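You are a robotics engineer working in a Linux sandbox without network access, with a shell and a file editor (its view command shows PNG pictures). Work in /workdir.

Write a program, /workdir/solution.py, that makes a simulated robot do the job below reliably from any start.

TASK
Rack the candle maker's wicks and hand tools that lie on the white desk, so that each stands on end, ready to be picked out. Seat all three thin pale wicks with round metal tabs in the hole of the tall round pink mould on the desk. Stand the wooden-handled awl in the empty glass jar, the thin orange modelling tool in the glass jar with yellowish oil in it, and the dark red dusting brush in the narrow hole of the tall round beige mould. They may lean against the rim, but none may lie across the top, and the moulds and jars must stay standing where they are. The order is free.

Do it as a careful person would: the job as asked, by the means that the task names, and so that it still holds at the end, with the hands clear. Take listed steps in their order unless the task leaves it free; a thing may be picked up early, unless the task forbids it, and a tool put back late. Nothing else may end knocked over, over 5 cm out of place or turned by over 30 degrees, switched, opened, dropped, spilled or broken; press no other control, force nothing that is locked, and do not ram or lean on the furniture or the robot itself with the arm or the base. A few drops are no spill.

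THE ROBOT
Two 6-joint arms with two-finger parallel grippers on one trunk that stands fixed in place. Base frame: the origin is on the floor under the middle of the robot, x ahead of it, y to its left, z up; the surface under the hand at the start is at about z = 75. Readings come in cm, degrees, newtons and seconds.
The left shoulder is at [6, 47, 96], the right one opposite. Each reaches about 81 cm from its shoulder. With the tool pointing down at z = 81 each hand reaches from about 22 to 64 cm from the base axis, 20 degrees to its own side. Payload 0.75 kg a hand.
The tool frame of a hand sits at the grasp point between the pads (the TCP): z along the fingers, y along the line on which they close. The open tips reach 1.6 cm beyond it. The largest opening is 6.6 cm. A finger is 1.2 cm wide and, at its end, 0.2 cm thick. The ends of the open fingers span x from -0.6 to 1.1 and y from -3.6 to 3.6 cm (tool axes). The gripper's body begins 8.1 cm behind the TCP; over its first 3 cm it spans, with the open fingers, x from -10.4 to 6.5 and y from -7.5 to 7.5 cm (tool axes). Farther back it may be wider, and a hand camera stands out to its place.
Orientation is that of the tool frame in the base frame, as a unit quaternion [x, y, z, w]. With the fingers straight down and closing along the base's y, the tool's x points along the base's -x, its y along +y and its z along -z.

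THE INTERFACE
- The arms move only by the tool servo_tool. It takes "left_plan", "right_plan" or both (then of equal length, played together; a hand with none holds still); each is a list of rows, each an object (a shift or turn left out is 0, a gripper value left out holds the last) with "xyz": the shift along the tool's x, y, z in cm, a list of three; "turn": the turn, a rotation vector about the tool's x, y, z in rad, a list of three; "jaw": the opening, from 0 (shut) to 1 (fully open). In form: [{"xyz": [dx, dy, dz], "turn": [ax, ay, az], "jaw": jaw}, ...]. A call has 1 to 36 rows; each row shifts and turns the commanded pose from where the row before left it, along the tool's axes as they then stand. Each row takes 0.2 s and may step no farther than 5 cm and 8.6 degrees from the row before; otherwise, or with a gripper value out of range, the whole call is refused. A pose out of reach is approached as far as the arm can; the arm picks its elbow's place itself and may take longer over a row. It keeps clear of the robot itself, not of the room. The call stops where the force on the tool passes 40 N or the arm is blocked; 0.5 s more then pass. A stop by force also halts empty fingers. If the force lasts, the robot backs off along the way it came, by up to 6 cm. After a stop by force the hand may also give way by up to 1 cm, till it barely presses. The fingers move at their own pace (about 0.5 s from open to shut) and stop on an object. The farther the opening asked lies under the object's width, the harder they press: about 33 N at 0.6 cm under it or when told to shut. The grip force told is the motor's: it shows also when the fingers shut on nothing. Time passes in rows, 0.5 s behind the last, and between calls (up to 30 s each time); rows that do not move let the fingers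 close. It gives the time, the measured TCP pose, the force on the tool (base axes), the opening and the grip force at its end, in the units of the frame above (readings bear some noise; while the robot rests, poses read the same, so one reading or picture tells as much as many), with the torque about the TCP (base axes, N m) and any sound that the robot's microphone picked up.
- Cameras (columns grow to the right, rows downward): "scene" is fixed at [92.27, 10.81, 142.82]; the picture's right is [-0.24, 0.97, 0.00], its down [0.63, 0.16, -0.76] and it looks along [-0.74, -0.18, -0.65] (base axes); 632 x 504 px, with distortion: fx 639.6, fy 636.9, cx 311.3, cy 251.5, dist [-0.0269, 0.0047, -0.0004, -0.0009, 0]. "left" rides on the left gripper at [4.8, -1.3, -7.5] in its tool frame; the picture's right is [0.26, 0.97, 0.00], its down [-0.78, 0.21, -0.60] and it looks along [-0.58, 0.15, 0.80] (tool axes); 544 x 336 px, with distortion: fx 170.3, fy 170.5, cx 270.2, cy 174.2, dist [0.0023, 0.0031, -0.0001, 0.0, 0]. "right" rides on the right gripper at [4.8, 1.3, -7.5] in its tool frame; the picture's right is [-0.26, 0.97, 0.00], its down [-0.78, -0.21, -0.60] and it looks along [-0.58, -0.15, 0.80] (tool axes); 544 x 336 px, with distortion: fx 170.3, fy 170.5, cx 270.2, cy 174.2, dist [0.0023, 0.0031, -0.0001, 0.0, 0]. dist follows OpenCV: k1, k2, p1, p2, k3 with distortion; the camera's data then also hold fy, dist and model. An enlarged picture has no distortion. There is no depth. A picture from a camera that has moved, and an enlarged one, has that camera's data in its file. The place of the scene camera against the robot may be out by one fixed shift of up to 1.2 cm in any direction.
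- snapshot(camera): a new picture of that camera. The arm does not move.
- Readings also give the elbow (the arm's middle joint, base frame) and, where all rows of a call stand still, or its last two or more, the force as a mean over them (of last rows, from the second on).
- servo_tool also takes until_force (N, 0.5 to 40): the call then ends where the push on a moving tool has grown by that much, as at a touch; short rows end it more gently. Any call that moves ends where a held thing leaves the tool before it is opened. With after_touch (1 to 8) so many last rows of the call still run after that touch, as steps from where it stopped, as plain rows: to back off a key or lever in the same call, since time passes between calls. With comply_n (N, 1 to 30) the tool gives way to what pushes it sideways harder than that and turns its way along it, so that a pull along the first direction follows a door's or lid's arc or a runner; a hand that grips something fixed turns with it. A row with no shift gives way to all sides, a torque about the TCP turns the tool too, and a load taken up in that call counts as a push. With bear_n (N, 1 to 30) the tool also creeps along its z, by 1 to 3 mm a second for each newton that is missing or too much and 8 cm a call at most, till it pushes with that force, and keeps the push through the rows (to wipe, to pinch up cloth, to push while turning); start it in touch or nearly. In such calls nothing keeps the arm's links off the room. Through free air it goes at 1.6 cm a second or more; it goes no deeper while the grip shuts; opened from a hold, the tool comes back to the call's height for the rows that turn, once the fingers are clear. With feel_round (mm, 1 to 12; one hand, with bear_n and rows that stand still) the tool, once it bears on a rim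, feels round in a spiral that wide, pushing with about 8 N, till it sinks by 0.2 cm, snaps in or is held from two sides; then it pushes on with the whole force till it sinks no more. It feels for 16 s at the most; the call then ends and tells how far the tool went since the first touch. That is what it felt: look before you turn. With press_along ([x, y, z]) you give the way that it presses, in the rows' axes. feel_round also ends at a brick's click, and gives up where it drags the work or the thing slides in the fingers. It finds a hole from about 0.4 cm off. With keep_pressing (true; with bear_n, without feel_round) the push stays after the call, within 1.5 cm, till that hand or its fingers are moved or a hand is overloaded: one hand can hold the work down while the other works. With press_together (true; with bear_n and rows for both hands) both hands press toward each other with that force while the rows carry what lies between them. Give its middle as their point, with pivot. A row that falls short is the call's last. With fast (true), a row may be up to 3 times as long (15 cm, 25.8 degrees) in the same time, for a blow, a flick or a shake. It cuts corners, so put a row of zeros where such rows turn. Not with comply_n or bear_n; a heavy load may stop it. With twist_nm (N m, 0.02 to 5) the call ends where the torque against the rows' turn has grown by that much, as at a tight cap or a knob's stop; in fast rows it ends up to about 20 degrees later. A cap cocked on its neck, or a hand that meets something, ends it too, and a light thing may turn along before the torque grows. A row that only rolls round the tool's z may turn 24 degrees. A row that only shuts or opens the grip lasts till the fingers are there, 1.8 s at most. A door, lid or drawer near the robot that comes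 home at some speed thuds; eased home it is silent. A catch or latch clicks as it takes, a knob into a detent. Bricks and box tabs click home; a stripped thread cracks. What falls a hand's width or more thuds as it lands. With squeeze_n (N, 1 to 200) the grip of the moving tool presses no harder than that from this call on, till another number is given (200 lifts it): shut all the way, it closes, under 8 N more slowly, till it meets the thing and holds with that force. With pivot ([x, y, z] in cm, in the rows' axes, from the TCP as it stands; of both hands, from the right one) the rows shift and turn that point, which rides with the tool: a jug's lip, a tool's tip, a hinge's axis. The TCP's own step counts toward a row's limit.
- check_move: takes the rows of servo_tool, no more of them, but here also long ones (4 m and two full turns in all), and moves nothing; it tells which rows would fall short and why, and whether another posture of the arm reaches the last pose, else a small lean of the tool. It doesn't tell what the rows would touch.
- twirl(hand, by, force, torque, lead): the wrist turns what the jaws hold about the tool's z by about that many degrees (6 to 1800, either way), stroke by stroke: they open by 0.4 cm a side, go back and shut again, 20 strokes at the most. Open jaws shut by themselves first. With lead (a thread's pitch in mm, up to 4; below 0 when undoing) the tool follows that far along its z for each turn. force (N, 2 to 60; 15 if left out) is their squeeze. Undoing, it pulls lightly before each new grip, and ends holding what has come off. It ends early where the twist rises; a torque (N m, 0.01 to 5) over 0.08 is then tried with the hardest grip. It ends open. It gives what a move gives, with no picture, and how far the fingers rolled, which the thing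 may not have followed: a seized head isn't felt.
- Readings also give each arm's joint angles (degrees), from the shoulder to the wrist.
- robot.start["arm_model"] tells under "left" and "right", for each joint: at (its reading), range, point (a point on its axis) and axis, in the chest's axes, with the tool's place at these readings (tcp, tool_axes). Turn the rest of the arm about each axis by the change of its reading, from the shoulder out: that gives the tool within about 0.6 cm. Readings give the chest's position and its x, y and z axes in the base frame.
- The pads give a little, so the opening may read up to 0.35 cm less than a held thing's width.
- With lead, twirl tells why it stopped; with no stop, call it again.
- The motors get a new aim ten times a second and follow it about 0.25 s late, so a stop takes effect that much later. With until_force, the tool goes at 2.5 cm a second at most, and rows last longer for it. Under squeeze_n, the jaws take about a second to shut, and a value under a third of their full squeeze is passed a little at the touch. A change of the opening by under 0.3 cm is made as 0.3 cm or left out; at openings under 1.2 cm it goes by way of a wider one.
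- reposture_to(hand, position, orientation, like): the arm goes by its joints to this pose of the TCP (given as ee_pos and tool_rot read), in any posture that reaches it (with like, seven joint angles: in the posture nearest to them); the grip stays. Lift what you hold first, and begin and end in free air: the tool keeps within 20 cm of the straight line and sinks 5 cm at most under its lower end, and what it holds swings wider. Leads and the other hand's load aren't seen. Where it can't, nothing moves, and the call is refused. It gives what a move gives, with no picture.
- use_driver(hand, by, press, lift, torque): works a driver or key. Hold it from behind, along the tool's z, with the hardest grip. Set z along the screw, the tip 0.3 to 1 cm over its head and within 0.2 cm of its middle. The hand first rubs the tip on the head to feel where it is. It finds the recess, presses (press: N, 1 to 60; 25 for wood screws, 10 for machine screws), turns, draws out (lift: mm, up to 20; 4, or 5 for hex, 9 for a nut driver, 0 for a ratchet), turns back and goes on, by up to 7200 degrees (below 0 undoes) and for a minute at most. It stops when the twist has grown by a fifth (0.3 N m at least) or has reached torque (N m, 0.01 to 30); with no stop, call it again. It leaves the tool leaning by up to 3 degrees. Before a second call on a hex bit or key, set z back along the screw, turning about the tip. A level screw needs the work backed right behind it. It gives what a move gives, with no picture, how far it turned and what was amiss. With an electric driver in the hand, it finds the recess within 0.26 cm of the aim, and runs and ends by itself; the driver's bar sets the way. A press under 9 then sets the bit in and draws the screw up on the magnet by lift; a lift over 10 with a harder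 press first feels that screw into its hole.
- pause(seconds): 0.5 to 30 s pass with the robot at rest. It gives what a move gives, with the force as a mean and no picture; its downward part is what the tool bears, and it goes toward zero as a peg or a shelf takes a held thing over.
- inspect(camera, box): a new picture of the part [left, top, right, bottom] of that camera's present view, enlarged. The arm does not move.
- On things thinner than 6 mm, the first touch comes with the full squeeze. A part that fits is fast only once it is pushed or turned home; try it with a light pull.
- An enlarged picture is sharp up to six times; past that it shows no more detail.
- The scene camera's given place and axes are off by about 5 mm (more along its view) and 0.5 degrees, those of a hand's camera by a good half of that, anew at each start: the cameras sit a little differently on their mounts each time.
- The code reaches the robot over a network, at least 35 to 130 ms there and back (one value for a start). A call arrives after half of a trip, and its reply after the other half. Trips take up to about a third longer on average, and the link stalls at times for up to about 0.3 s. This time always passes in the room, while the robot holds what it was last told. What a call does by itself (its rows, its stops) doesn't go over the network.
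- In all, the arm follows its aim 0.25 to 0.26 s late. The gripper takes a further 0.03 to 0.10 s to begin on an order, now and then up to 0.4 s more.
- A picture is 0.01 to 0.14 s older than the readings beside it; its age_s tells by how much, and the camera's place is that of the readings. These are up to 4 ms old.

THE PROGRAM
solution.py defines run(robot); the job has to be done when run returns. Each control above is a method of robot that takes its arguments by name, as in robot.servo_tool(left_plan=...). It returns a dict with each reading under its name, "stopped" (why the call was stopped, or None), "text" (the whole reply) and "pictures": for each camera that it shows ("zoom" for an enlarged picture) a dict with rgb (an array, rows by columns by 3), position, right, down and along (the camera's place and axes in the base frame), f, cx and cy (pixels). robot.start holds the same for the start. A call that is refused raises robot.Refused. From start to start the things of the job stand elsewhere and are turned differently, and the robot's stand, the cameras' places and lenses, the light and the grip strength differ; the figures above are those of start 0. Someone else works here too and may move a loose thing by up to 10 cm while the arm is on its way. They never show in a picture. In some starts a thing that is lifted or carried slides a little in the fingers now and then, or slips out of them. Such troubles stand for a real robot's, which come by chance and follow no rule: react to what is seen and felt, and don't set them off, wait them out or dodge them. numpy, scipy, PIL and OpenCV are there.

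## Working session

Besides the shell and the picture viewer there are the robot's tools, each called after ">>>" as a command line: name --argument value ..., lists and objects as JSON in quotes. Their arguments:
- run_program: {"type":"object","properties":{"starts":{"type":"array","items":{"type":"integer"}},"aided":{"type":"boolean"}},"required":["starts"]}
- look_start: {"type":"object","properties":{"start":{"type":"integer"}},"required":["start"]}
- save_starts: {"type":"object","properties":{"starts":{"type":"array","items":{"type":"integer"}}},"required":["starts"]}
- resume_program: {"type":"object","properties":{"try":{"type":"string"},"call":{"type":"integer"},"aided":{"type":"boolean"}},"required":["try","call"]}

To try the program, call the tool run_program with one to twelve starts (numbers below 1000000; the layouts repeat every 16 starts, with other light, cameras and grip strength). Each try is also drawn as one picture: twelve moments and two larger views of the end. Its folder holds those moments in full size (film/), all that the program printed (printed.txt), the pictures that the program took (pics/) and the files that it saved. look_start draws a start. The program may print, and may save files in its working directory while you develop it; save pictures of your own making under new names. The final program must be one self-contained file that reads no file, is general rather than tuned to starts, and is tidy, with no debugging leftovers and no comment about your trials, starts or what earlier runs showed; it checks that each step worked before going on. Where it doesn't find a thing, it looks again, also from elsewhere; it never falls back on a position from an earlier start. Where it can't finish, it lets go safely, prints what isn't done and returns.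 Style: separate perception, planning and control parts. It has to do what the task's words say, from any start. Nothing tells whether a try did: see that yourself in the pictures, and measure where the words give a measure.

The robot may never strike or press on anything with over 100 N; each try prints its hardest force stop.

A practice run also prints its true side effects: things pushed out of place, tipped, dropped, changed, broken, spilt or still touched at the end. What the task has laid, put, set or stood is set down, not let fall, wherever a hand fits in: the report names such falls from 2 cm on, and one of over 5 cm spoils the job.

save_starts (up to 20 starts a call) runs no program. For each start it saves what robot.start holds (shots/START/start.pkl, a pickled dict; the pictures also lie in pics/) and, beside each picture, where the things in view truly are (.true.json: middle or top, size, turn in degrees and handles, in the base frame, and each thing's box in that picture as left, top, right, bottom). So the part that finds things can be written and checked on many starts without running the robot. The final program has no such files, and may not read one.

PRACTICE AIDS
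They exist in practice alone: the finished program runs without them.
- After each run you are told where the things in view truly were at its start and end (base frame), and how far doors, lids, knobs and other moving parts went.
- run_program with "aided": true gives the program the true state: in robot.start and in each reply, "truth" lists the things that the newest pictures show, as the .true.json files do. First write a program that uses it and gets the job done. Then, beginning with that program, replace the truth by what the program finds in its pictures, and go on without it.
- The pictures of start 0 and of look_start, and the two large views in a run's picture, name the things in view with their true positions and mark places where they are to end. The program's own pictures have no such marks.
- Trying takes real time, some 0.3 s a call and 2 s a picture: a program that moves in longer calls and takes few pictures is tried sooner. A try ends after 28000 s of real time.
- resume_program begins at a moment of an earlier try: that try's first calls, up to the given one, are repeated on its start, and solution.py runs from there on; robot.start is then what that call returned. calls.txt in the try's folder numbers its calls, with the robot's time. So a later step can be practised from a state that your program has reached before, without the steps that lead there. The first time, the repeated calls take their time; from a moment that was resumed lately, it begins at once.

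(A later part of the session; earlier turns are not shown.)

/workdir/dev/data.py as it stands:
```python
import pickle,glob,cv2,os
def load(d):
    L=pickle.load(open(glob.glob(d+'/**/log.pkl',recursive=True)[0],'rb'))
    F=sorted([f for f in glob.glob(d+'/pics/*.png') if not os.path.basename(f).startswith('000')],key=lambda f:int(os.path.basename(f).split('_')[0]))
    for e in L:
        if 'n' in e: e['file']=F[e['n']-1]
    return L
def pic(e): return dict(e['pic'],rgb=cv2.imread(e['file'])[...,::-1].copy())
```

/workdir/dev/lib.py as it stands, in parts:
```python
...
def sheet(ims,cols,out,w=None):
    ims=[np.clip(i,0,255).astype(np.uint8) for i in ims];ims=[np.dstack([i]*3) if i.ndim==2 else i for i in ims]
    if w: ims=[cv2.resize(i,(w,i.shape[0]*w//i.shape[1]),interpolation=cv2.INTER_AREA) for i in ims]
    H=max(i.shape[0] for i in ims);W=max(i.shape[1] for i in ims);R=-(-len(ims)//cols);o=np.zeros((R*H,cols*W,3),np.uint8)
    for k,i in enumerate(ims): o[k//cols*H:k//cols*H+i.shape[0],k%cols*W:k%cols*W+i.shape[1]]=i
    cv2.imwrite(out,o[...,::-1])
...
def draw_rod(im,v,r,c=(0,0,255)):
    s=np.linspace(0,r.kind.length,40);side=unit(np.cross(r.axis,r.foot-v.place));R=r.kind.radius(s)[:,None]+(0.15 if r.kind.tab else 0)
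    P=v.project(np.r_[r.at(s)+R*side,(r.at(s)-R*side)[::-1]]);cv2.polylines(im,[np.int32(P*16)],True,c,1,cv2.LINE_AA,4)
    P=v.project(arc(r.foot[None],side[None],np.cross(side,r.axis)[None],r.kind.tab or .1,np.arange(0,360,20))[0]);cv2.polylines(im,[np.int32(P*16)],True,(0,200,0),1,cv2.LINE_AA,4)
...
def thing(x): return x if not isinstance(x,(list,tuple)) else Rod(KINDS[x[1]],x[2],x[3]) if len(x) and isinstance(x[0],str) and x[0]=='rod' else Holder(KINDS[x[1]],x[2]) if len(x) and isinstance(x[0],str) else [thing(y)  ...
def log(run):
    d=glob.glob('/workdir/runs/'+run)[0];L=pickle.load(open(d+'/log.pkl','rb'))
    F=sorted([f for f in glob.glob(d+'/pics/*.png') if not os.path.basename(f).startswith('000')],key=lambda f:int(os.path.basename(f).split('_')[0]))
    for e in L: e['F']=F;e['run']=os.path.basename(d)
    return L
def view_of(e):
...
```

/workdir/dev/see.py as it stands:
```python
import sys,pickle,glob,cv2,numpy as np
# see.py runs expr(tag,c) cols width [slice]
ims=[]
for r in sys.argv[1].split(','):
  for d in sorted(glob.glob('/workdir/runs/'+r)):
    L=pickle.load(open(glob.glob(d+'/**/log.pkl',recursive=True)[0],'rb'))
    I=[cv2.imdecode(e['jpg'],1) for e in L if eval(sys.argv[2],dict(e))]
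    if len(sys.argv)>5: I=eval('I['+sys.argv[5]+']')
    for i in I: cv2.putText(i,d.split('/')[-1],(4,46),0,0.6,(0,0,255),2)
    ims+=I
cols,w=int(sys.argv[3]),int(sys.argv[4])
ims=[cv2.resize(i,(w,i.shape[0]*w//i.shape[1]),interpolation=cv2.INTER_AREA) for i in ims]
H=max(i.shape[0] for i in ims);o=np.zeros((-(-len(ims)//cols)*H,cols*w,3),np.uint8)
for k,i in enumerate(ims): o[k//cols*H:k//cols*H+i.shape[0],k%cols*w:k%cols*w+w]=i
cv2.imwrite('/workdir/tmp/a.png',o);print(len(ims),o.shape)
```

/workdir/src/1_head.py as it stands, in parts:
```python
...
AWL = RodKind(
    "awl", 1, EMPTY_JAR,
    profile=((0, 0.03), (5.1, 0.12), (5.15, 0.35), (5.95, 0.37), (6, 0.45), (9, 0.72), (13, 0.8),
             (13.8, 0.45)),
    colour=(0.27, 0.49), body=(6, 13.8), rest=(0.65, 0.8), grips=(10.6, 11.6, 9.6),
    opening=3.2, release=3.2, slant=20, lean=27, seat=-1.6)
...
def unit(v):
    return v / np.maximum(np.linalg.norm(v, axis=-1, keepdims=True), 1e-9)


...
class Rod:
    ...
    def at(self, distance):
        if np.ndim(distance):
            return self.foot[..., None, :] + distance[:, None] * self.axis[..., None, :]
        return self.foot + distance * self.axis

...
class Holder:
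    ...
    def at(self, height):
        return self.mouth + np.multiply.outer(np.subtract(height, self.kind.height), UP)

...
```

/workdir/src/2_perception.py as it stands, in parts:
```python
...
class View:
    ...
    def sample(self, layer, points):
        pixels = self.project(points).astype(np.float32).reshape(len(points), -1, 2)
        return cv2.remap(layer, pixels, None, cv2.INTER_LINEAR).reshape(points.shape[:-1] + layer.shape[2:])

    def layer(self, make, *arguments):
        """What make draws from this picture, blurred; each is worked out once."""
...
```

>>> run_program --starts '[2,5,10,14,9,4,6,8,11,13]' --aided true

```text
start 2: the program ran to its end; ended at 494 s after 773 calls; force stops 0; side effects: none; picture: runs/020_start2/film.png
truly, at the start (base frame, cm): tabbed wick middle [27.0, 20.0, 75.3], turned -90.0 degrees; tall pink tulip mould middle [52.3, 21.1, 78.0], turned 78.0 degrees; tabbed wick middle [37.0, 12.0, 75.4], turned -90.0 degrees; tabbed wick middle [27.0, 28.0, 75.3], turned -90.0 degrees; wooden awl middle [32.2, 3.8, 75.7], turned 133.0 degrees; empty candle jar middle [44.0, -1.0, 78.4], turned -90.0 degrees; orange modelling tool middle [44.2, -7.6, 75.5], turned -6.0 degrees; empty candle jar middle [54.2, 8.1, 78.4], turned -179.0 degrees; dusting brush middle [36.0, -34.2, 75.6], turned -111.0 degrees; tall rosebud mould middle [44.9, -20.0, 78.0], turned 107.0 degrees; warming plate cord middle [59.9, -24.0, 75.7]; warming plate middle [68.8, 26.3, 80.4], turned -88.0 degrees
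truly, at the end (base frame, cm): tabbed wick middle [52.8, 20.3, 82.0], turned 174.0 degrees; tall pink tulip mould middle [52.3, 21.1, 78.0], turned 78.0 degrees; tabbed wick middle [37.0, 12.0, 75.4], turned -90.0 degrees; tabbed wick middle [52.6, 21.8, 82.0], turned -152.0 degrees; wooden awl middle [45.5, -1.1, 81.2], turned 171.0 degrees; empty candle jar middle [44.0, -1.0, 78.4], turned -90.0 degrees; orange modelling tool middle [63.0, -4.1, 75.5], turned 154.0 degrees; empty candle jar middle [54.2, 8.1, 78.4], turned -179.0 degrees; dusting brush middle [44.2, -23.9, 84.8], turned -98.0 degrees; tall rosebud mould middle [44.9, -20.0, 78.0], turned 107.0 degrees
truly, parts that move: fan button slides from 0 (shut) to 2 (open) mm: -0 at the start, -0 to -0 on the way, -0 at the end; fan rotor turns from 0 (shut) to 360 (open) degrees: 0 at the start, 0 to 0 on the way, -0 at the end; dial turns from 0 (shut) to 355 (open) degrees: 0 at the start, 0 to 0 on the way, 0 at the end; wick case lid turns from 0 (shut) to 125 (open) degrees: -0 at the start, -0 to -0 on the way, -0 at the end; warming plate minus key slides from 0 (shut) to 2 (open) mm: -0 at the start, -0 to -0 on the way, -0 at the end; warming plate plus key slides from 0 (shut) to 2 (open) mm: -0 at the start, -0 to -0 on the way, -0 at the end; red warming plate switch turns from -10 (shut) to 10 (open) degrees: -10 at the start, -10 to -10 on the way, -10 at the end
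Trying again: stopped in row 1 (right hand): the held thing left the tool; the commanded pose is now the measuNot done: 1 modelling tool not seen standing in the jar with oil.

start 5: the program ran to its end; ended at 637 s after 936 calls; force stops 0; side effects: none; picture: runs/020_start5/film.png
truly, at the start (base frame, cm): tabbed wick middle [27.0, 30.0, 75.3], turned -90.0 degrees; tall pink tulip mould middle [53.3, 32.2, 78.0], turned 34.0 degrees; tabbed wick middle [37.0, 22.0, 75.4], turned -90.0 degrees; tabbed wick middle [27.0, 38.0, 75.3], turned -90.0 degrees; wooden awl middle [31.3, 14.0, 75.7], turned 172.0 degrees; empty candle jar middle [48.2, 6.4, 78.4], turned 43.0 degrees; orange modelling tool middle [31.2, 3.7, 75.5], turned -162.0 degrees; empty candle jar middle [49.4, 20.5, 78.4], turned 178.0 degrees; dusting brush middle [32.3, -28.5, 75.6], turned -91.0 degrees; tall rosebud mould middle [51.0, -5.7, 78.0], turned 12.0 degrees
truly, at the end (base frame, cm): tabbed wick middle [53.7, 31.7, 82.0], turned 72.0 degrees; tall pink tulip mould middle [53.3, 32.2, 78.0], turned 34.0 degrees; tabbed wick middle [53.1, 32.7, 82.0], turned -39.0 degrees; tabbed wick middle [52.3, 31.7, 82.0], turned -58.0 degrees; wooden awl middle [49.7, 6.4, 81.2], turned -179.0 degrees; empty candle jar middle [48.2, 6.4, 78.4], turned 43.0 degrees; orange modelling tool middle [52.1, 20.4, 82.4], turned 178.0 degrees; empty candle jar middle [49.4, 20.5, 78.4], turned 178.0 degrees; dusting brush middle [55.0, -6.3, 84.8], turned -5.0 degrees; tall rosebud mould middle [51.0, -5.7, 78.0], turned 12.0 degrees
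truly, parts that move: fan button slides from 0 (shut) to 2 (open) mm: -0 at the start, -0 to -0 on the way, -0 at the end; fan rotor turns from 0 (shut) to 360 (open) degrees: 0 at the start, 0 to 0 on the way, 0 at the end; dial turns from 0 (shut) to 355 (open) degrees: 0 at the start, 0 to 0 on the way, 0 at the end; wick case lid turns from 0 (shut) to 125 (open) degrees: -0 at the start, -0 to -0 on the way, -0 at the end
Trying again: the wick is not where it was seen
Trying again: the jaws missed the wick
Trying again: the jaws missed the wick
Trying again: the jaws missed the wick
Trying again: the jaws missed the wick
All wicks and tools stand in their holders.

start 10: the program ran to its end; ended at 532 s after 669 calls; force stops 0; side effects: none; picture: runs/020_start10/film.png
truly, at the start (base frame, cm): tabbed wick middle [27.0, 20.0, 75.3], turned -90.0 degrees; tall pink tulip mould middle [54.2, 23.5, 78.0], turned 104.0 degrees; tabbed wick middle [37.0, 12.0, 75.4], turned -90.0 degrees; tabbed wick middle [27.0, 28.0, 75.3], turned -90.0 degrees; wooden awl middle [26.1, -8.1, 75.7], turned -96.0 degrees; empty candle jar middle [44.0, -1.0, 78.4], turned -90.0 degrees; orange modelling tool middle [35.0, -0.3, 75.5], turned 77.0 degrees; empty candle jar middle [51.5, 13.7, 78.4], turned -111.0 degrees; dusting brush middle [40.3, -37.2, 75.6], turned -8.0 degrees; tall rosebud mould middle [52.1, -11.3, 78.0], turned -21.0 degrees; warming plate middle [68.8, 26.3, 80.4], turned -88.0 degrees
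truly, at the end (base frame, cm): tabbed wick middle [55.9, 22.9, 82.1], turned 46.0 degrees; tall pink tulip mould middle [54.2, 23.5, 78.0], turned 105.0 degrees; tabbed wick middle [55.7, 22.4, 81.8], turned 62.0 degrees; tabbed wick middle [54.3, 22.7, 82.0], turned 90.0 degrees; wooden awl middle [45.5, -1.0, 81.2], turned 179.0 degrees; empty candle jar middle [44.0, -1.0, 78.4], turned -90.0 degrees; orange modelling tool middle [54.2, 14.0, 82.5], turned 2.0 degrees; empty candle jar middle [51.5, 13.7, 78.4], turned -111.0 degrees; dusting brush middle [56.0, -11.1, 84.8], turned 1.0 degrees; tall rosebud mould middle [52.1, -11.3, 78.0], turned -21.0 degrees; small weighing cup middle [16.5, 67.5, 77.3], turned -90.0 degrees
truly, parts that move: fan button slides from 0 (shut) to 2 (open) mm: -0 at the start, -0 to -0 on the way, -0 at the end; fan rotor turns from 0 (shut) to 360 (open) degrees: 0 at the start, 0 to 0 on the way, 0 at the end; sprung tweezer leaf turns from 0 (shut) to 6 (open) degrees: -0 at the start, -0 to -0 on the way, -0 at the end; dial turns from 0 (shut) to 355 (open) degrees: 0 at the start, 0 to 0 on the way, 0 at the end
Trying again: the wick caught on its way in
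Trying again: the wick caught on its way in
All wicks and tools stand in their holders.

start 14: the program ran to its end; ended at 393 s after 484 calls; force stops 0; side effects: none; picture: runs/020_start14/film.png
truly, at the start (base frame, cm): tabbed wick middle [32.0, 20.0, 75.3], turned -90.0 degrees; tall pink tulip mould middle [52.8, 23.4, 78.0], turned 14.0 degrees; tabbed wick middle [42.0, 12.0, 75.4], turned -90.0 degrees; tabbed wick middle [32.0, 28.0, 75.3], turned -90.0 degrees; wooden awl middle [31.6, 9.7, 75.7], turned 72.0 degrees; empty candle jar middle [49.0, -4.4, 78.4], turned 74.0 degrees; orange modelling tool middle [36.3, -5.4, 75.5], turned -147.0 degrees; empty candle jar middle [56.7, 8.9, 78.4], turned -75.0 degrees; dusting brush middle [32.8, -22.5, 75.6], turned 38.0 degrees; tall rosebud mould middle [54.4, -15.4, 78.0], turned 87.0 degrees; warming plate middle [73.8, 26.3, 80.4], turned -88.0 degrees; warming plate cord middle [64.9, -24.0, 75.7]
truly, at the end (base frame, cm): tabbed wick middle [52.2, 22.9, 82.0], turned 46.0 degrees; tall pink tulip mould middle [52.8, 23.4, 78.0], turned 14.0 degrees; tabbed wick middle [53.4, 23.3, 82.0], turned -148.0 degrees; tabbed wick middle [32.0, 28.0, 75.3], turned -90.0 degrees; wooden awl middle [50.5, -4.5, 81.2], turned 177.0 degrees; empty candle jar middle [49.0, -4.4, 78.4], turned 74.0 degrees; orange modelling tool middle [58.0, 11.3, 82.4], turned -120.0 degrees; empty candle jar middle [56.7, 8.9, 78.4], turned -75.0 degrees; dusting brush middle [58.3, -15.9, 84.8], turned -7.0 degrees; tall rosebud mould middle [54.4, -15.4, 78.0], turned 87.0 degrees
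truly, parts that move: fan rotor turns from 0 (shut) to 360 (open) degrees: 0 at the start, 0 to 0 on the way, 0 at the end; fan button slides from 0 (shut) to 2 (open) mm: -0 at the start, -0 to -0 on the way, -0 at the end; red warming plate switch turns from -10 (shut) to 10 (open) degrees: -10 at the start, -10 to -10 on the way, -10 at the end; top drawer unit drawer slides from 0 (shut) to 535 (open) mm: 0 at the start, 0 to 0 on the way, 0 at the end; dial turns from 0 (shut) to 355 (open) degrees: 0 at the start, 0 to 0 on the way, 0 at the end; wick case lid turns from 0 (shut) to 125 (open) degrees: -0 at the start, -0 to -0 on the way, -0 at the end
All wicks and tools stand in their holders.

start 9: the program ran to its end; ended at 406 s after 525 calls; force stops 0; side effects: none; picture: runs/020_start9/film.png
truly, at the start (base frame, cm): tabbed wick middle [27.0, 20.0, 75.3], turned -90.0 degrees; tall pink tulip mould middle [40.6, 23.8, 78.0], turned -111.0 degrees; tabbed wick middle [37.0, 12.0, 75.4], turned -90.0 degrees; tabbed wick middle [27.0, 28.0, 75.3], turned -90.0 degrees; wooden awl middle [28.8, 5.8, 75.7], turned -171.0 degrees; empty candle jar middle [44.0, -1.0, 78.4], turned -90.0 degrees; orange modelling tool middle [30.4, -8.0, 75.5], turned -173.0 degrees; empty candle jar middle [51.5, 12.1, 78.4], turned 102.0 degrees; dusting brush middle [35.3, -36.3, 75.6], turned -32.0 degrees; tall rosebud mould middle [50.1, -19.4, 78.0], turned 167.0 degrees
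truly, at the end (base frame, cm): tabbed wick middle [39.9, 23.8, 82.0], turned 2.0 degrees; tall pink tulip mould middle [40.6, 23.8, 78.0], turned -111.0 degrees; tabbed wick middle [41.3, 25.5, 82.0], turned 133.0 degrees; tabbed wick middle [41.1, 23.3, 82.0], turned 47.0 degrees; wooden awl middle [45.5, -1.0, 81.2], turned 174.0 degrees; empty candle jar middle [44.0, -1.0, 78.4], turned -90.0 degrees; orange modelling tool middle [54.2, 12.0, 82.4], turned -2.0 degrees; empty candle jar middle [51.5, 12.1, 78.4], turned 102.0 degrees; dusting brush middle [53.9, -18.4, 84.8], turned 15.0 degrees; tall rosebud mould middle [50.1, -19.4, 78.0], turned 167.0 degrees; small weighing cup middle [16.5, 67.5, 77.3], turned -90.0 degrees
truly, parts that move: fan button slides from 0 (shut) to 2 (open) mm: -0 at the start, -0 to -0 on the way, -0 at the end; fan rotor turns from 0 (shut) to 360 (open) degrees: 0 at the start, 0 to 0 on the way, 0 at the end; dial turns from 0 (shut) to 355 (open) degrees: 0 at the start, 0 to 0 on the way, 0 at the end
All wicks and tools stand in their holders.

start 4: the program ran to its end; ended at 412 s after 540 calls; force stops 0; side effects: none; picture: runs/020_start4/film.png
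truly, at the start (base frame, cm): tabbed wick middle [27.0, 20.0, 75.3], turned -90.0 degrees; tall pink tulip mould middle [46.2, 22.1, 78.0], turned -108.0 degrees; tabbed wick middle [37.0, 12.0, 75.4], turned -90.0 degrees; tabbed wick middle [27.0, 28.0, 75.3], turned -90.0 degrees; wooden awl middle [34.8, -1.1, 75.7], turned -46.0 degrees; empty candle jar middle [52.9, 1.8, 78.4], turned -91.0 degrees; orange modelling tool middle [24.3, -22.5, 75.5], turned -98.0 degrees; empty candle jar middle [48.0, 11.1, 78.4], turned 66.0 degrees; dusting brush middle [32.0, -42.9, 75.6], turned -76.0 degrees; tall rosebud mould middle [43.1, -12.7, 78.0], turned -71.0 degrees; warming plate cord middle [59.9, -24.0, 75.7]; warming plate middle [68.8, 26.3, 80.4], turned -88.0 degrees
truly, at the end (base frame, cm): tabbed wick middle [44.5, 21.5, 82.0], turned 142.0 degrees; tall pink tulip mould middle [46.2, 22.1, 78.0], turned -108.0 degrees; tabbed wick middle [46.2, 22.8, 82.0], turned -161.0 degrees; tabbed wick middle [46.5, 21.6, 82.0], turned 141.0 degrees; wooden awl middle [53.7, 0.4, 81.2], turned 106.0 degrees; empty candle jar middle [52.9, 1.8, 78.4], turned -91.0 degrees; orange modelling tool middle [50.2, 9.4, 82.4], turned 143.0 degrees; empty candle jar middle [48.0, 11.1, 78.4], turned 66.0 degrees; dusting brush middle [41.7, -16.3, 84.8], turned -110.0 degrees; tall rosebud mould middle [43.1, -12.7, 78.0], turned -71.0 degrees
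truly, parts that move: fan rotor turns from 0 (shut) to 360 (open) degrees: 0 at the start, 0 to 0 on the way, 0 at the end; fan button slides from 0 (shut) to 2 (open) mm: -0 at the start, -0 to -0 on the way, -0 at the end; wick case lid turns from 0 (shut) to 125 (open) degrees: -0 at the start, -0 to -0 on the way, -0 at the end; dial turns from 0 (shut) to 355 (open) degrees: 0 at the start, 0 to 0 on the way, 0 at the end
All wicks and tools stand in their holders.

start 6: the program ran to its end; ended at 476 s after 606 calls; force stops 1, the hardest at 40 N; side effects: none; picture: runs/020_start6/film.png
truly, at the start (base frame, cm): tabbed wick middle [27.0, 25.0, 75.3], turned -90.0 degrees; tall pink tulip mould middle [52.5, 28.8, 78.0], turned -105.0 degrees; tabbed wick middle [37.0, 17.0, 75.4], turned -90.0 degrees; tabbed wick middle [27.0, 33.0, 75.3], turned -90.0 degrees; wooden awl middle [28.9, 4.5, 75.7], turned 0.0 degrees; empty candle jar middle [52.3, 2.5, 78.4], turned -44.0 degrees; orange modelling tool middle [37.5, -9.2, 75.5], turned -82.0 degrees; empty candle jar middle [53.3, 14.4, 78.4], turned -76.0 degrees; dusting brush middle [35.2, -34.1, 75.6], turned -129.0 degrees; tall rosebud mould middle [46.3, -10.0, 78.0], turned 129.0 degrees; warming plate middle [68.8, 31.3, 80.4], turned -88.0 degrees
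truly, at the end (base frame, cm): tabbed wick middle [52.8, 29.4, 82.0], turned 163.0 degrees; tall pink tulip mould middle [52.5, 28.8, 78.0], turned -105.0 degrees; tabbed wick middle [52.3, 28.1, 82.0], turned -158.0 degrees; tabbed wick middle [50.7, 28.9, 82.0], turned 124.0 degrees; wooden awl middle [53.8, 2.7, 81.2], turned -173.0 degrees; empty candle jar middle [52.3, 2.5, 78.4], turned -44.0 degrees; orange modelling tool middle [55.8, 13.3, 82.4], turned 155.0 degrees; empty candle jar middle [53.3, 14.4, 78.4], turned -76.0 degrees; dusting brush middle [50.2, -10.2, 84.8], turned -1.0 degrees; tall rosebud mould middle [46.3, -10.0, 78.0], turned 129.0 degrees
truly, parts that move: fan button slides from 0 (shut) to 2 (open) mm: -0 at the start, -0 to -0 on the way, -0 at the end; fan rotor turns from 0 (shut) to 360 (open) degrees: 0 at the start, 0 to 0 on the way, 0 at the end; wick case lid turns from 0 (shut) to 125 (open) degrees: -0 at the start, -0 to -0 on the way, -0 at the end; dial turns from 0 (shut) to 355 (open) degrees: 0 at the start, 0 to 0 on the way, 0 at the end
Trying again: stopped in row 1 (left hand): the force on the tool passed its limit at 40 N (the readings are fTrying again: the wick is not where it was seen
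All wicks and tools stand in their holders.

start 8: the program ran to its end; ended at 465 s after 598 calls; force stops 0; side effects: none; picture: runs/020_start8/film.png
truly, at the start (base frame, cm): tabbed wick middle [27.0, 25.0, 75.3], turned -90.0 degrees; tall pink tulip mould middle [47.5, 27.8, 78.0], turned -65.0 degrees; tabbed wick middle [37.0, 17.0, 75.4], turned -90.0 degrees; tabbed wick middle [27.0, 33.0, 75.3], turned -90.0 degrees; wooden awl middle [29.5, 6.6, 75.7], turned 162.0 degrees; empty candle jar middle [44.0, 4.0, 78.4], turned -90.0 degrees; orange modelling tool middle [32.1, -8.1, 75.5], turned -104.0 degrees; empty candle jar middle [52.3, 17.2, 78.4], turned 82.0 degrees; dusting brush middle [26.4, -9.3, 75.6], turned 98.0 degrees; tall rosebud mould middle [48.2, -12.0, 78.0], turned -117.0 degrees; warming plate cord middle [59.9, -19.0, 75.7]; warming plate middle [68.8, 31.3, 80.4], turned -88.0 degrees
truly, at the end (base frame, cm): tabbed wick middle [46.6, 29.4, 82.0], turned 114.0 degrees; tall pink tulip mould middle [47.5, 27.8, 78.0], turned -65.0 degrees; tabbed wick middle [47.1, 27.1, 82.0], turned -116.0 degrees; tabbed wick middle [48.3, 28.0, 82.0], turned 111.0 degrees; wooden awl middle [47.8, 5.5, 75.8], turned -155.0 degrees; empty candle jar middle [43.7, 4.0, 78.4], turned -77.0 degrees; orange modelling tool middle [54.2, 15.2, 82.5], turned 128.0 degrees; empty candle jar middle [52.3, 17.2, 78.4], turned 82.0 degrees; dusting brush middle [46.9, -15.7, 84.9], turned -106.0 degrees; tall rosebud mould middle [48.2, -12.0, 78.0], turned -117.0 degrees
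truly, parts that move: fan button slides from 0 (shut) to 2 (open) mm: -0 at the start, -0 to -0 on the way, -0 at the end; fan rotor turns from 0 (shut) to 360 (open) degrees: 0 at the start, 0 to 0 on the way, 0 at the end; dial turns from 0 (shut) to 355 (open) degrees: 0 at the start, 0 to 0 on the way, 0 at the end; wick case lid turns from 0 (shut) to 125 (open) degrees: -0 at the start, -0 to -0 on the way, -0 at the end
Trying again: the wick is not where it was seen
Trying again: the wick is not where it was seen
All wicks and tools stand in their holders.

start 11: the program ran to its end; ended at 456 s after 566 calls; force stops 0; side effects: none; picture: runs/020_start11/film.png
truly, at the start (base frame, cm): tabbed wick middle [32.0, 25.0, 75.3], turned -90.0 degrees; tall pink tulip mould middle [54.6, 25.6, 78.0], turned 164.0 degrees; tabbed wick middle [42.0, 17.0, 75.4], turned -90.0 degrees; tabbed wick middle [32.0, 33.0, 75.3], turned -90.0 degrees; wooden awl middle [30.2, -4.2, 75.7], turned -105.0 degrees; empty candle jar middle [47.3, -6.6, 78.4], turned -13.0 degrees; orange modelling tool middle [49.6, 4.0, 75.5], turned 6.0 degrees; empty candle jar middle [50.0, 13.0, 78.4], turned -90.0 degrees; dusting brush middle [39.9, -18.9, 75.6], turned 9.0 degrees; tall rosebud mould middle [55.2, -18.8, 78.0], turned -132.0 degrees; warming plate cord middle [64.9, -19.0, 75.7]
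truly, at the end (base frame, cm): tabbed wick middle [54.3, 24.9, 82.0], turned 100.0 degrees; tall pink tulip mould middle [54.6, 25.6, 78.0], turned 164.0 degrees; tabbed wick middle [53.8, 26.2, 82.0], turned -64.0 degrees; tabbed wick middle [55.2, 25.9, 82.0], turned 95.0 degrees; wooden awl middle [47.4, -5.4, 81.2], turned -89.0 degrees; empty candle jar middle [47.4, -6.9, 78.4], turned -12.0 degrees; orange modelling tool middle [51.4, 15.3, 82.4], turned -122.0 degrees; empty candle jar middle [50.0, 13.0, 78.4], turned -90.0 degrees; dusting brush middle [57.2, -22.5, 84.8], turned -64.0 degrees; tall rosebud mould middle [55.2, -18.8, 78.0], turned -132.0 degrees
truly, parts that move: fan button slides from 0 (shut) to 2 (open) mm: -0 at the start, -0 to -0 on the way, -0 at the end; fan rotor turns from 0 (shut) to 360 (open) degrees: 0 at the start, 0 to 0 on the way, 0 at the end; dial turns from 0 (shut) to 355 (open) degrees: 0 at the start, 0 to 0 on the way, 0 at the end; wick case lid turns from 0 (shut) to 125 (open) degrees: -0 at the start, -0 to -0 on the way, -0 at the end
Trying again: the left arm can't go that way
All wicks and tools stand in their holders.

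start 13: the program ran to its end; ended at 475 s after 621 calls; force stops 0; side effects: none; picture: runs/020_start13/film.png
truly, at the start (base frame, cm): tabbed wick middle [27.0, 20.0, 75.3], turned -90.0 degrees; tall pink tulip mould middle [41.9, 22.3, 78.0], turned 168.0 degrees; tabbed wick middle [37.0, 12.0, 75.4], turned -90.0 degrees; tabbed wick middle [27.0, 28.0, 75.3], turned -90.0 degrees; wooden awl middle [28.8, 4.8, 75.7], turned 39.0 degrees; empty candle jar middle [51.4, -1.3, 78.4], turned 7.0 degrees; orange modelling tool middle [33.1, -11.1, 75.5], turned -73.0 degrees; empty candle jar middle [53.2, 9.5, 78.4], turned 85.0 degrees; dusting brush middle [44.6, -28.2, 75.6], turned 38.0 degrees; tall rosebud mould middle [47.6, -16.9, 78.0], turned -92.0 degrees; warming plate cord middle [59.9, -24.0, 75.7]; warming plate middle [68.8, 26.3, 80.4], turned -88.0 degrees
truly, at the end (base frame, cm): tabbed wick middle [40.4, 30.4, 82.0], turned 145.0 degrees; tall pink tulip mould middle [41.1, 29.8, 78.0], turned 168.0 degrees; tabbed wick middle [41.8, 29.8, 82.0], turned -132.0 degrees; tabbed wick middle [39.5, 30.8, 81.8], turned 172.0 degrees; wooden awl middle [52.8, -1.9, 81.2], turned 159.0 degrees; empty candle jar middle [51.4, -1.3, 78.4], turned 7.0 degrees; orange modelling tool middle [55.8, 10.2, 82.4], turned -167.0 degrees; empty candle jar middle [53.2, 9.5, 78.4], turned 85.0 degrees; dusting brush middle [51.4, -16.0, 84.8], turned 15.0 degrees; tall rosebud mould middle [47.6, -16.9, 78.0], turned -92.0 degrees; small weighing cup middle [16.5, 67.5, 77.3], turned -90.0 degrees
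truly, parts that move: fan button slides from 0 (shut) to 2 (open) mm: -0 at the start, -0 to -0 on the way, -0 at the end; fan rotor turns from 0 (shut) to 360 (open) degrees: 0 at the start, 0 to 0 on the way, 0 at the end; wick case lid turns from 0 (shut) to 125 (open) degrees: -0 at the start, -0 to -0 on the way, -0 at the end; dial turns from 0 (shut) to 355 (open) degrees: 0 at the start, 0 to 0 on the way, 0 at the end
Trying again: the wick is not where it was seen
Trying again: the wick can't be made out over the pink mould
Trying again: the awl is not where it was seen
All wicks and tools stand in their holders.
```

```bash
cd /workdir && sed -n '/RACK awl/,$p' runs/020_start8/out.txt | grep -v "close" | cut -c1-190 | head -24; grep -A1 standing runs/020_start8/out.txt | tail -6| cut -c1-150;  grep -A1 standing runs/020_start{2,14}/out.txt | grep -B1 "t[0-9]* f7[67].[09]" | cut -c17-190
```

```text
 304 c382 RACK awl [31.76  4.83 75.76] 1.0 left [10.6  1.  10.   0. ] [-55.  43.  67.  -6.  78. -36.]
 321 c401   feel True [ 0.11  0.1  -0.09]
 322 c402   jaws 3.16 -> 1.36
 324 c403   seating 0.1 [-63.  44.  61.  60.  64. -76.] [-1.39  0.8  -6.1 ] away [-0.94 -0.1   0.33]
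 327 c406     held 0.83 [ 1.07 -2.13 -0.47] pin s 0.81 0.1 r-0
 332 c413     held 0.70 [-0.33  1.31 -0.01] pin r 0.73 0.1 r2
 332 c414   measured rough [ 1.03 -1.17  2.52] doubt 0.62 mis 0.3 tilt 22.7 ERR [-0.12 -1.13 -0.12] true tilt  anchor [-0.5  0.2]
 338 c421     held 0.87 [-0.29 -1.65 -0.05] pin s 0.78 0.1 r-0
 338 c425     held 0.73 [-0.    1.59  0.51] pin r 0.73 0.6 r1
 338 c426   measured fine [-0.06 -0.63  0.94] doubt 0.62 mis 0.2 tilt 26.4 ERR [-0.08 -1.65 -0.09] true tilt  anchor [-0.6  0.5]
 357 c448   feel False [-0.01  0.07  0.12]
 359 c449   jaws 1.36 -> 3.16
 363 c457   standing 0/1 views 2
 363 c458       true
 371 c465   standing 1/1 views 3 0.22 [-1.1  0.4  0.5] t18
 371 c466       true
 375 c479 survey scene p 0.98 [46.7 28.3] b 0.95 [ 48.  -11.4] j 0.72 [51.5 17.8] e 0.98 [43.1  4.5] | b 1.10 [ 26. -11.]
 375 c479 RACK brush [ 26.38 -11.09  75.53] 1.5 right [ 8.6  1.  10.   5. ] [ 64.  33.  85.  -2.  73. -35.]
 392 c497   feel True [-0.13 -0.2   0.03]
 393 c498   jaws 2.6 -> 0.87
 395 c499   seating 0.0 [  19.   35.  103.  111.   64. -127.] [-0.17  0.1  -2.6 ] away [-0.21 -0.92  0.33]
 399 c502     held 0.99 [ 0.45  0.58 -0.46] pin s 0.86 0.0 r-0
 404 c509     held 0.90 [ 0.48 -0.52 -0.88] pin l 1.01 1.7 r-1
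 404 c510   measured rough [0.4  1.06 3.35] doubt 0.16 mis 0.1 tilt 14.6 ERR [-0.16  0.04 -0.21] true tilt  anchor [-0.1 -0.1]
 447 c573   standing 1/1 views 2 0.96 [ 1.7 -1.9  0.6] t39
 447 c574       true [ 1.9 -2.   0.7] t55 f75.3
 454 c584   standing 1/1 views 2 0.36 [0.2 3.  0.2] t24
 454 c585       true
 461 c595   standing 1/1 views 2 0.82 [-1.1 -3.5  3.9] t36
 461 c596       true [-1.3 -3.7  3.9] t104 f78.0
out.txt:  65 c76   standing 1/1 views 2 1.06 [ 0.5 -0.8  1.1] t2
out.txt-  65 c77       true [ 0.5 -0.8  1. ] t0 f77.0

out.txt: 138 c156   standing 3/2 views 2 0.80 [-0.2 -0.4  1.1] t7 0.76 [ 0.3 -0.6  1.1] t5 0.75 [0.4 1.2 0.7] t23
out.txt- 138 c157       true [ 0.5 -0.8  1. ] t0 f77.0 [0.3 0.7 1. ] t0 f77.0

/out.txt:  64 c80   standing 1/1 views 2 0.72 [ 0.5 -0.1  1.1] t2
/out.txt-  64 c81       true [ 0.6 -0.1  1. ] t0 f77.0

/out.txt: 129 c161   standing 3/2 views 2 0.99 [-0.7 -0.5  1.1] t0 0.74 [0.6 0.1 1.1] t1 0.75 [ 0.  -0.5  1.1] t4
/out.txt- 129 c162       true [-0.6 -0.5  1. ] t0 f77.0 [ 0.6 -0.1  1. ] t0 f77.0

/out.txt: 357 c448   standing 3/3 views 2 0.88 [0.5 0.1 1.1] t1 0.98 [-0.7 -0.4  1.1] t1 0.57 [-0.2 -0.3  1.1] t3
/out.txt- 357 c449       true [-0.6 -0.5  1. ] t0 f77.0 [ 0.6 -0.1  1. ] t0 f77.0
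```

```bash
cd /workdir && python dev/see.py 020_start8,020_start2,020_start14 "(tag=='held' and 405<c<426 and args[0][1]=='awl') or (tag=='stand' and c in(465,156,161))" 4 480 0:12
```

```text
12 (1146, 1920, 3)
```

View /workdir/tmp/a.png

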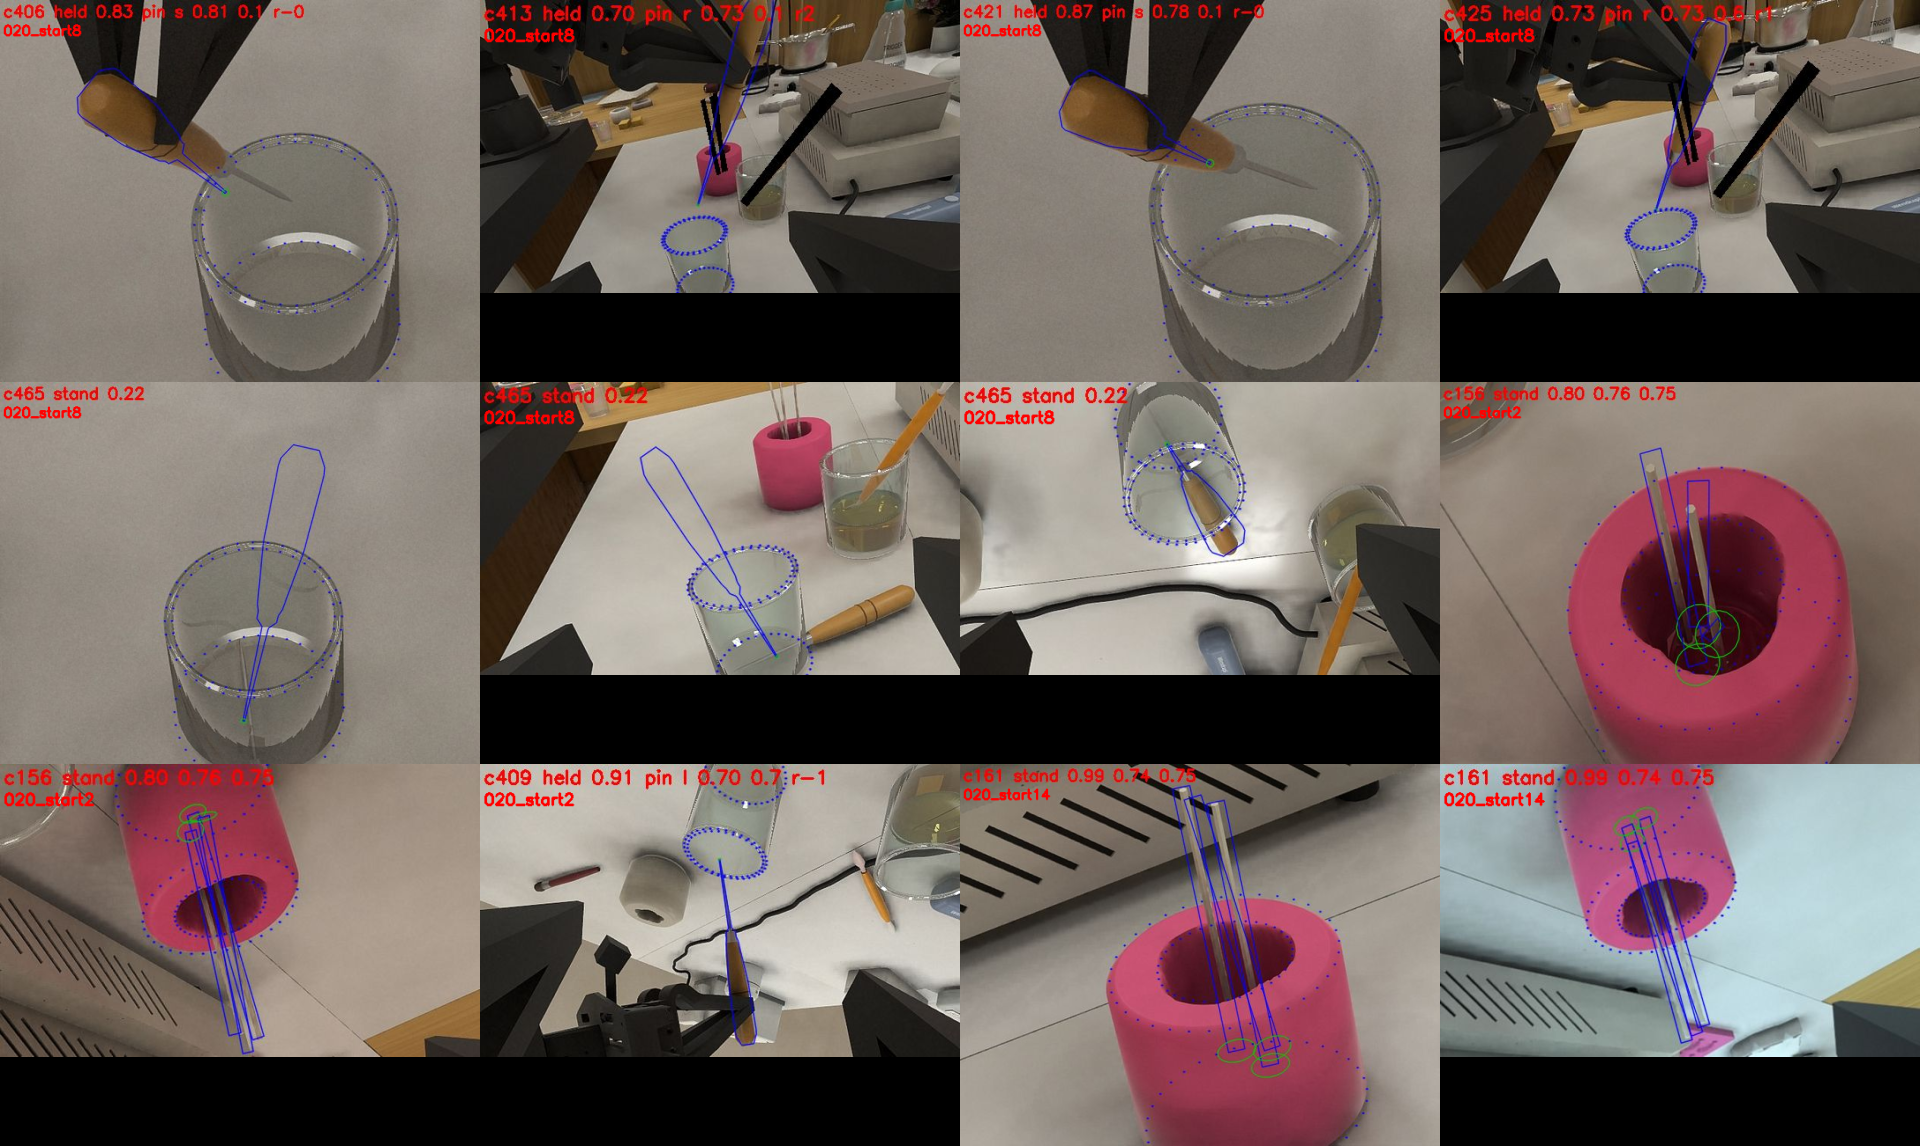

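```bash
cd /workdir && cat > dev/t_crop.py <<'E'
exec(open('/workdir/dev/lib.py').read())
ims=[]
for e in [e for e in log('020_start8') if e['tag']=='held' and e['c'] in(406,421)]:
    v=view_of(e);r=thing(e['args'][0]);im=np.ascontiguousarray(np.dstack([v.layer(likeness,AWL.colour)*255]*3).astype(np.uint8));draw_rod(im,v,r);ims.append(im)
    print(np.degrees(np.arccos(r.axis@unit(v.place-r.foot))),v.sample(v.layer(tones),r.at(np.arange(6,14.))[None])[0].round(2).tolist())
L=log('020_start5')
for e in [e for e in L if e['tag']=='close' and e['args'][1]<2 and e['args'][0][1]=='wick'][:7]: ims.append(cv2.imdecode(e['jpg'],1)[...,::-1])
sheet(ims,3,'tmp/a.png',w=520)
E
python dev/t_crop.py; grep -B6 "jaws missed" runs/020_start5/out.txt | grep -v "survey\|Trying" | cut -c1-150;  grep -B5 "force on" runs/020_start6/out.txt | cut -c1-150; grep -B9 "left the tool" runs/020_start2/out.txt | cut -c1-150; grep -B3 "caught" runs/020_start10/out.txt | cut -c1-150; grep -A1 "standing\|seating" runs/020_start10/out.txt | grep -v "held\|--"| head -11| cut -c1-150
```

```text
24.438999241274473 [[-0.07000000029802322, 0.009999999776482582, -0.009999999776482582], [-0.07000000029802322, 0.009999999776482582, -0.009999999776482582], [-0.029999999329447746, -0.009999999776482582, -0.009999999776482582], [-1.5, 0.03999999910593033, 0.009999999776482582], [-1.440000057220459, 0.07000000029802322, 0.009999999776482582], [-1.2100000381469727, 0.11999999731779099, 0.10999999940395355], [-0.8999999761581421, 0.33000001311302185, 0.5], [-0.6100000143051147, 0.33000001311302185, 0.6499999761581421]]
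23.919835103987452 [[-0.38999998569488525, 0.27000001072883606, 0.41999998688697815], [-1.350000023841858, 0.05000000074505806, 0.019999999552965164], [-1.399999976158142, 0.15000000596046448, 0.20000000298023224], [-0.4099999964237213, 0.30000001192092896, 0.6000000238418579], [-0.3799999952316284, 0.3400000035762787, 0.6399999856948853], [-0.3100000023841858, 0.33000001311302185, 0.6499999761581421], [-0.10999999940395355, 0.2800000011920929, 0.46000000834465027], [-0.2199999988079071, 0.30000001192092896, 0.5799999833106995]]
 330 c448 RACK wick [27.66 36.99 75.32] 9.3 left [  7.   1.   0. -10.] [-35.  -4. 142.  11.  48. 137.]
 340 c453   close 0.61 [-0.84  0.54] 1.8
 344 c459   close 0.67 [-0.    0.36] 1.0
 349 c465   feel True [ 0.02 -0.12  0.04]
 350 c466   jaws 1.53 -> 0.0
 358 c481 RACK wick [26.83 37.33 75.32] 14.0 left [  7.   1.   0. -16.] [-40.  -3. 142.  16.  52. 131.]
 368 c486   close 0.73 [-0.49  0.03] 2.0
 372 c492   close 0.63 [0.26 0.28] 0.3
 378 c498   feel True [ 0.09 -0.29 -0.02]
 379 c499   jaws 1.5 -> 0.0
 388 c514 RACK wick [26.35 37.36 75.32] 17.6 left [  7.   1.   0. -16.] [-41.  -3. 143.  16.  52. 130.]
 397 c519   close 0.76 [-0.04  0.02] 2.0
 401 c525   close 0.64 [0.31 0.25] 0.8
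 406 c531   feel True [ 0.23 -0.08  0.  ]
 408 c532   jaws 1.5 -> 0.0
--
 466 c665 RACK wick [26.35 37.38 75.32] 20.5 left [  7.   1.   0. -16.] [-41.  -3. 143.  16.  52. 130.]
 472 c670   close 0.75 [-0.04  0.  ] 2.0
 476 c676   close 0.64 [1.16 0.29] 0.5
 482 c682   feel True [ 0.11 -0.07  0.02]
 483 c683   jaws 1.5 -> 0.0
 128 c161       true [0.2 0.6 1. ] t0 f77.0 [-0.2 -0.7  1. ] t0 f77.0
 136 c176 survey scene p 1.03 [52.9 28.8] b 0.94 [ 46.6 -10.4] j 0.98 [53.7 14.2] e 0.88 [52.7  2.2] | a 1.08 [26.  4.] m 1.05 [ 38. -10.] b 0.96 [ 36
 136 c176 RACK wick [27.15 33.04 75.32] 5.6 left [7.8 1.  0.  0. ] [-37.  -5. 144.   0.  42. 142.]
 147 c181   close 0.78 [-0.29  0.09] -2.2
 151 c187   close 0.63 [ 0.9  -0.12] 0.0
Trying again: stopped in row 1 (left hand): the force on the tool passed its limit at 40 N (the readings are from after the stop); the commanded pose 
 162 c187   feel True [ 0.   -0.02 -0.  ]
 163 c188   jaws 2.44 -> 0.72
 165 c189   seating 0.5 [ 52.  50.  46. -44.  45. -93.] [-0.8   1.39 -6.1 ] away [-0.91 -0.24  0.33]
 170 c192     held 0.78 [-0.18 -0.3   0.16] pin s 0.92 0.1 r-0
 175 c199     held 0.72 [0.15 0.39 0.58] pin l 0.75 0.9 r1
 175 c200   measured rough [-0.3   0.21  3.67] doubt 0.37 mis 0.1 tilt 29.0 ERR [0.03 0.46 0.09] true tilt  anchor [ 0.3 -1.3]
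 184 c209     held 0.78 [-0.07 -0.12 -0.01] pin s 0.89 0.1 r-0
 184 c213     held 0.71 [-0.2  -0.18 -0.14] pin l 0.74 0.9 r1
 184 c214   measured fine [-0.11 -0.17  0.52] doubt 0.37 mis 0.0 tilt 27.2 ERR [0.17 0.33 0.27] true tilt  anchor [ 0.3 -1.2]
Trying again: stopped in row 1 (right hand): the held thing left the tool; the commanded pose is now the measured one
 188 c213     tab 0.82 [-0.23  0.08 -0.06] pin r 0.81 1.3 r5
 188 c214   measured fine [-0.13 -0.62  1.47] doubt 0.38 mis 0.5 tilt 2.8 ERR [ 0.03  0.99 -0.44] true tilt 1 anchor [ 0.4 -1.6]
 196 c224   feel True [ 0.28 -0.12  3.04]
Trying again: the wick caught on its way in
--
 230 c271     tab 0.91 [-0.09 -0.02 -0.09] pin r 0.97 1.7 r5
 230 c272   measured fine [ 0.2  -0.51  0.54] doubt 0.39 mis 0.2 tilt 0.7 ERR [ 0.06  0.63 -0.16] true tilt 1 anchor [ 0.4 -0.7]
 239 c282   feel True [ 0.18 -0.04  3.32]
Trying again: the wick caught on its way in
  23 c35   seating 0.1 [ -7.  34. 113.  59. -69. -28.] [ 0.65  0.   -3.9 ] away [-0.47  0.82  0.33]
  58 c75   standing 1/1 views 2 0.67 [0.6 0.  1.1] t5
  58 c76       true [0.6 0.  1. ] t0 f77.0
  90 c110   seating 3.3 [  -4.   39.  107. -107.   81.  147.] [-0.56 -0.33 -3.9 ] away [-0.24  0.91  0.33]
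 127 c150   standing 2/2 views 2 0.82 [-0.9 -0.2  1.1] t3 0.59 [0.6 0.5 1.1] t6
 127 c151       true [0.6 0.  1. ] t0 f77.0 [-0.9 -0.2  1. ] t4 f77.0
 161 c184   seating 4.8 [-45.  35. 116. -47. -72.  21.] [-0.   -0.65 -3.9 ] away [-0.94  0.    0.33]
 208 c242   seating 4.8 [ -50.   41.   99.  110.   74. -142.] [ 0.33 -0.56 -3.9 ] away [-0.91 -0.24  0.33]
 248 c300   seating 5.2 [ -9.  39. 106.  55. -72. -29.] [ 0.56 -0.33 -3.9 ] away [-0.48  0.82  0.33]
 290 c344   standing 3/3 views 2 0.68 [ 0.1 -1.2  0.6] t25 0.55 [ 1.4 -1.4  0.8] t21 0.49 [ 0.1 -0.7  1.1] t3
 290 c345       true [ 1.7 -0.6  1.1] t11 f77.0 [ 1.5 -1.1  0.8] t23 f76.9 [ 0.1 -0.8  1. ] t0 f77.0
```

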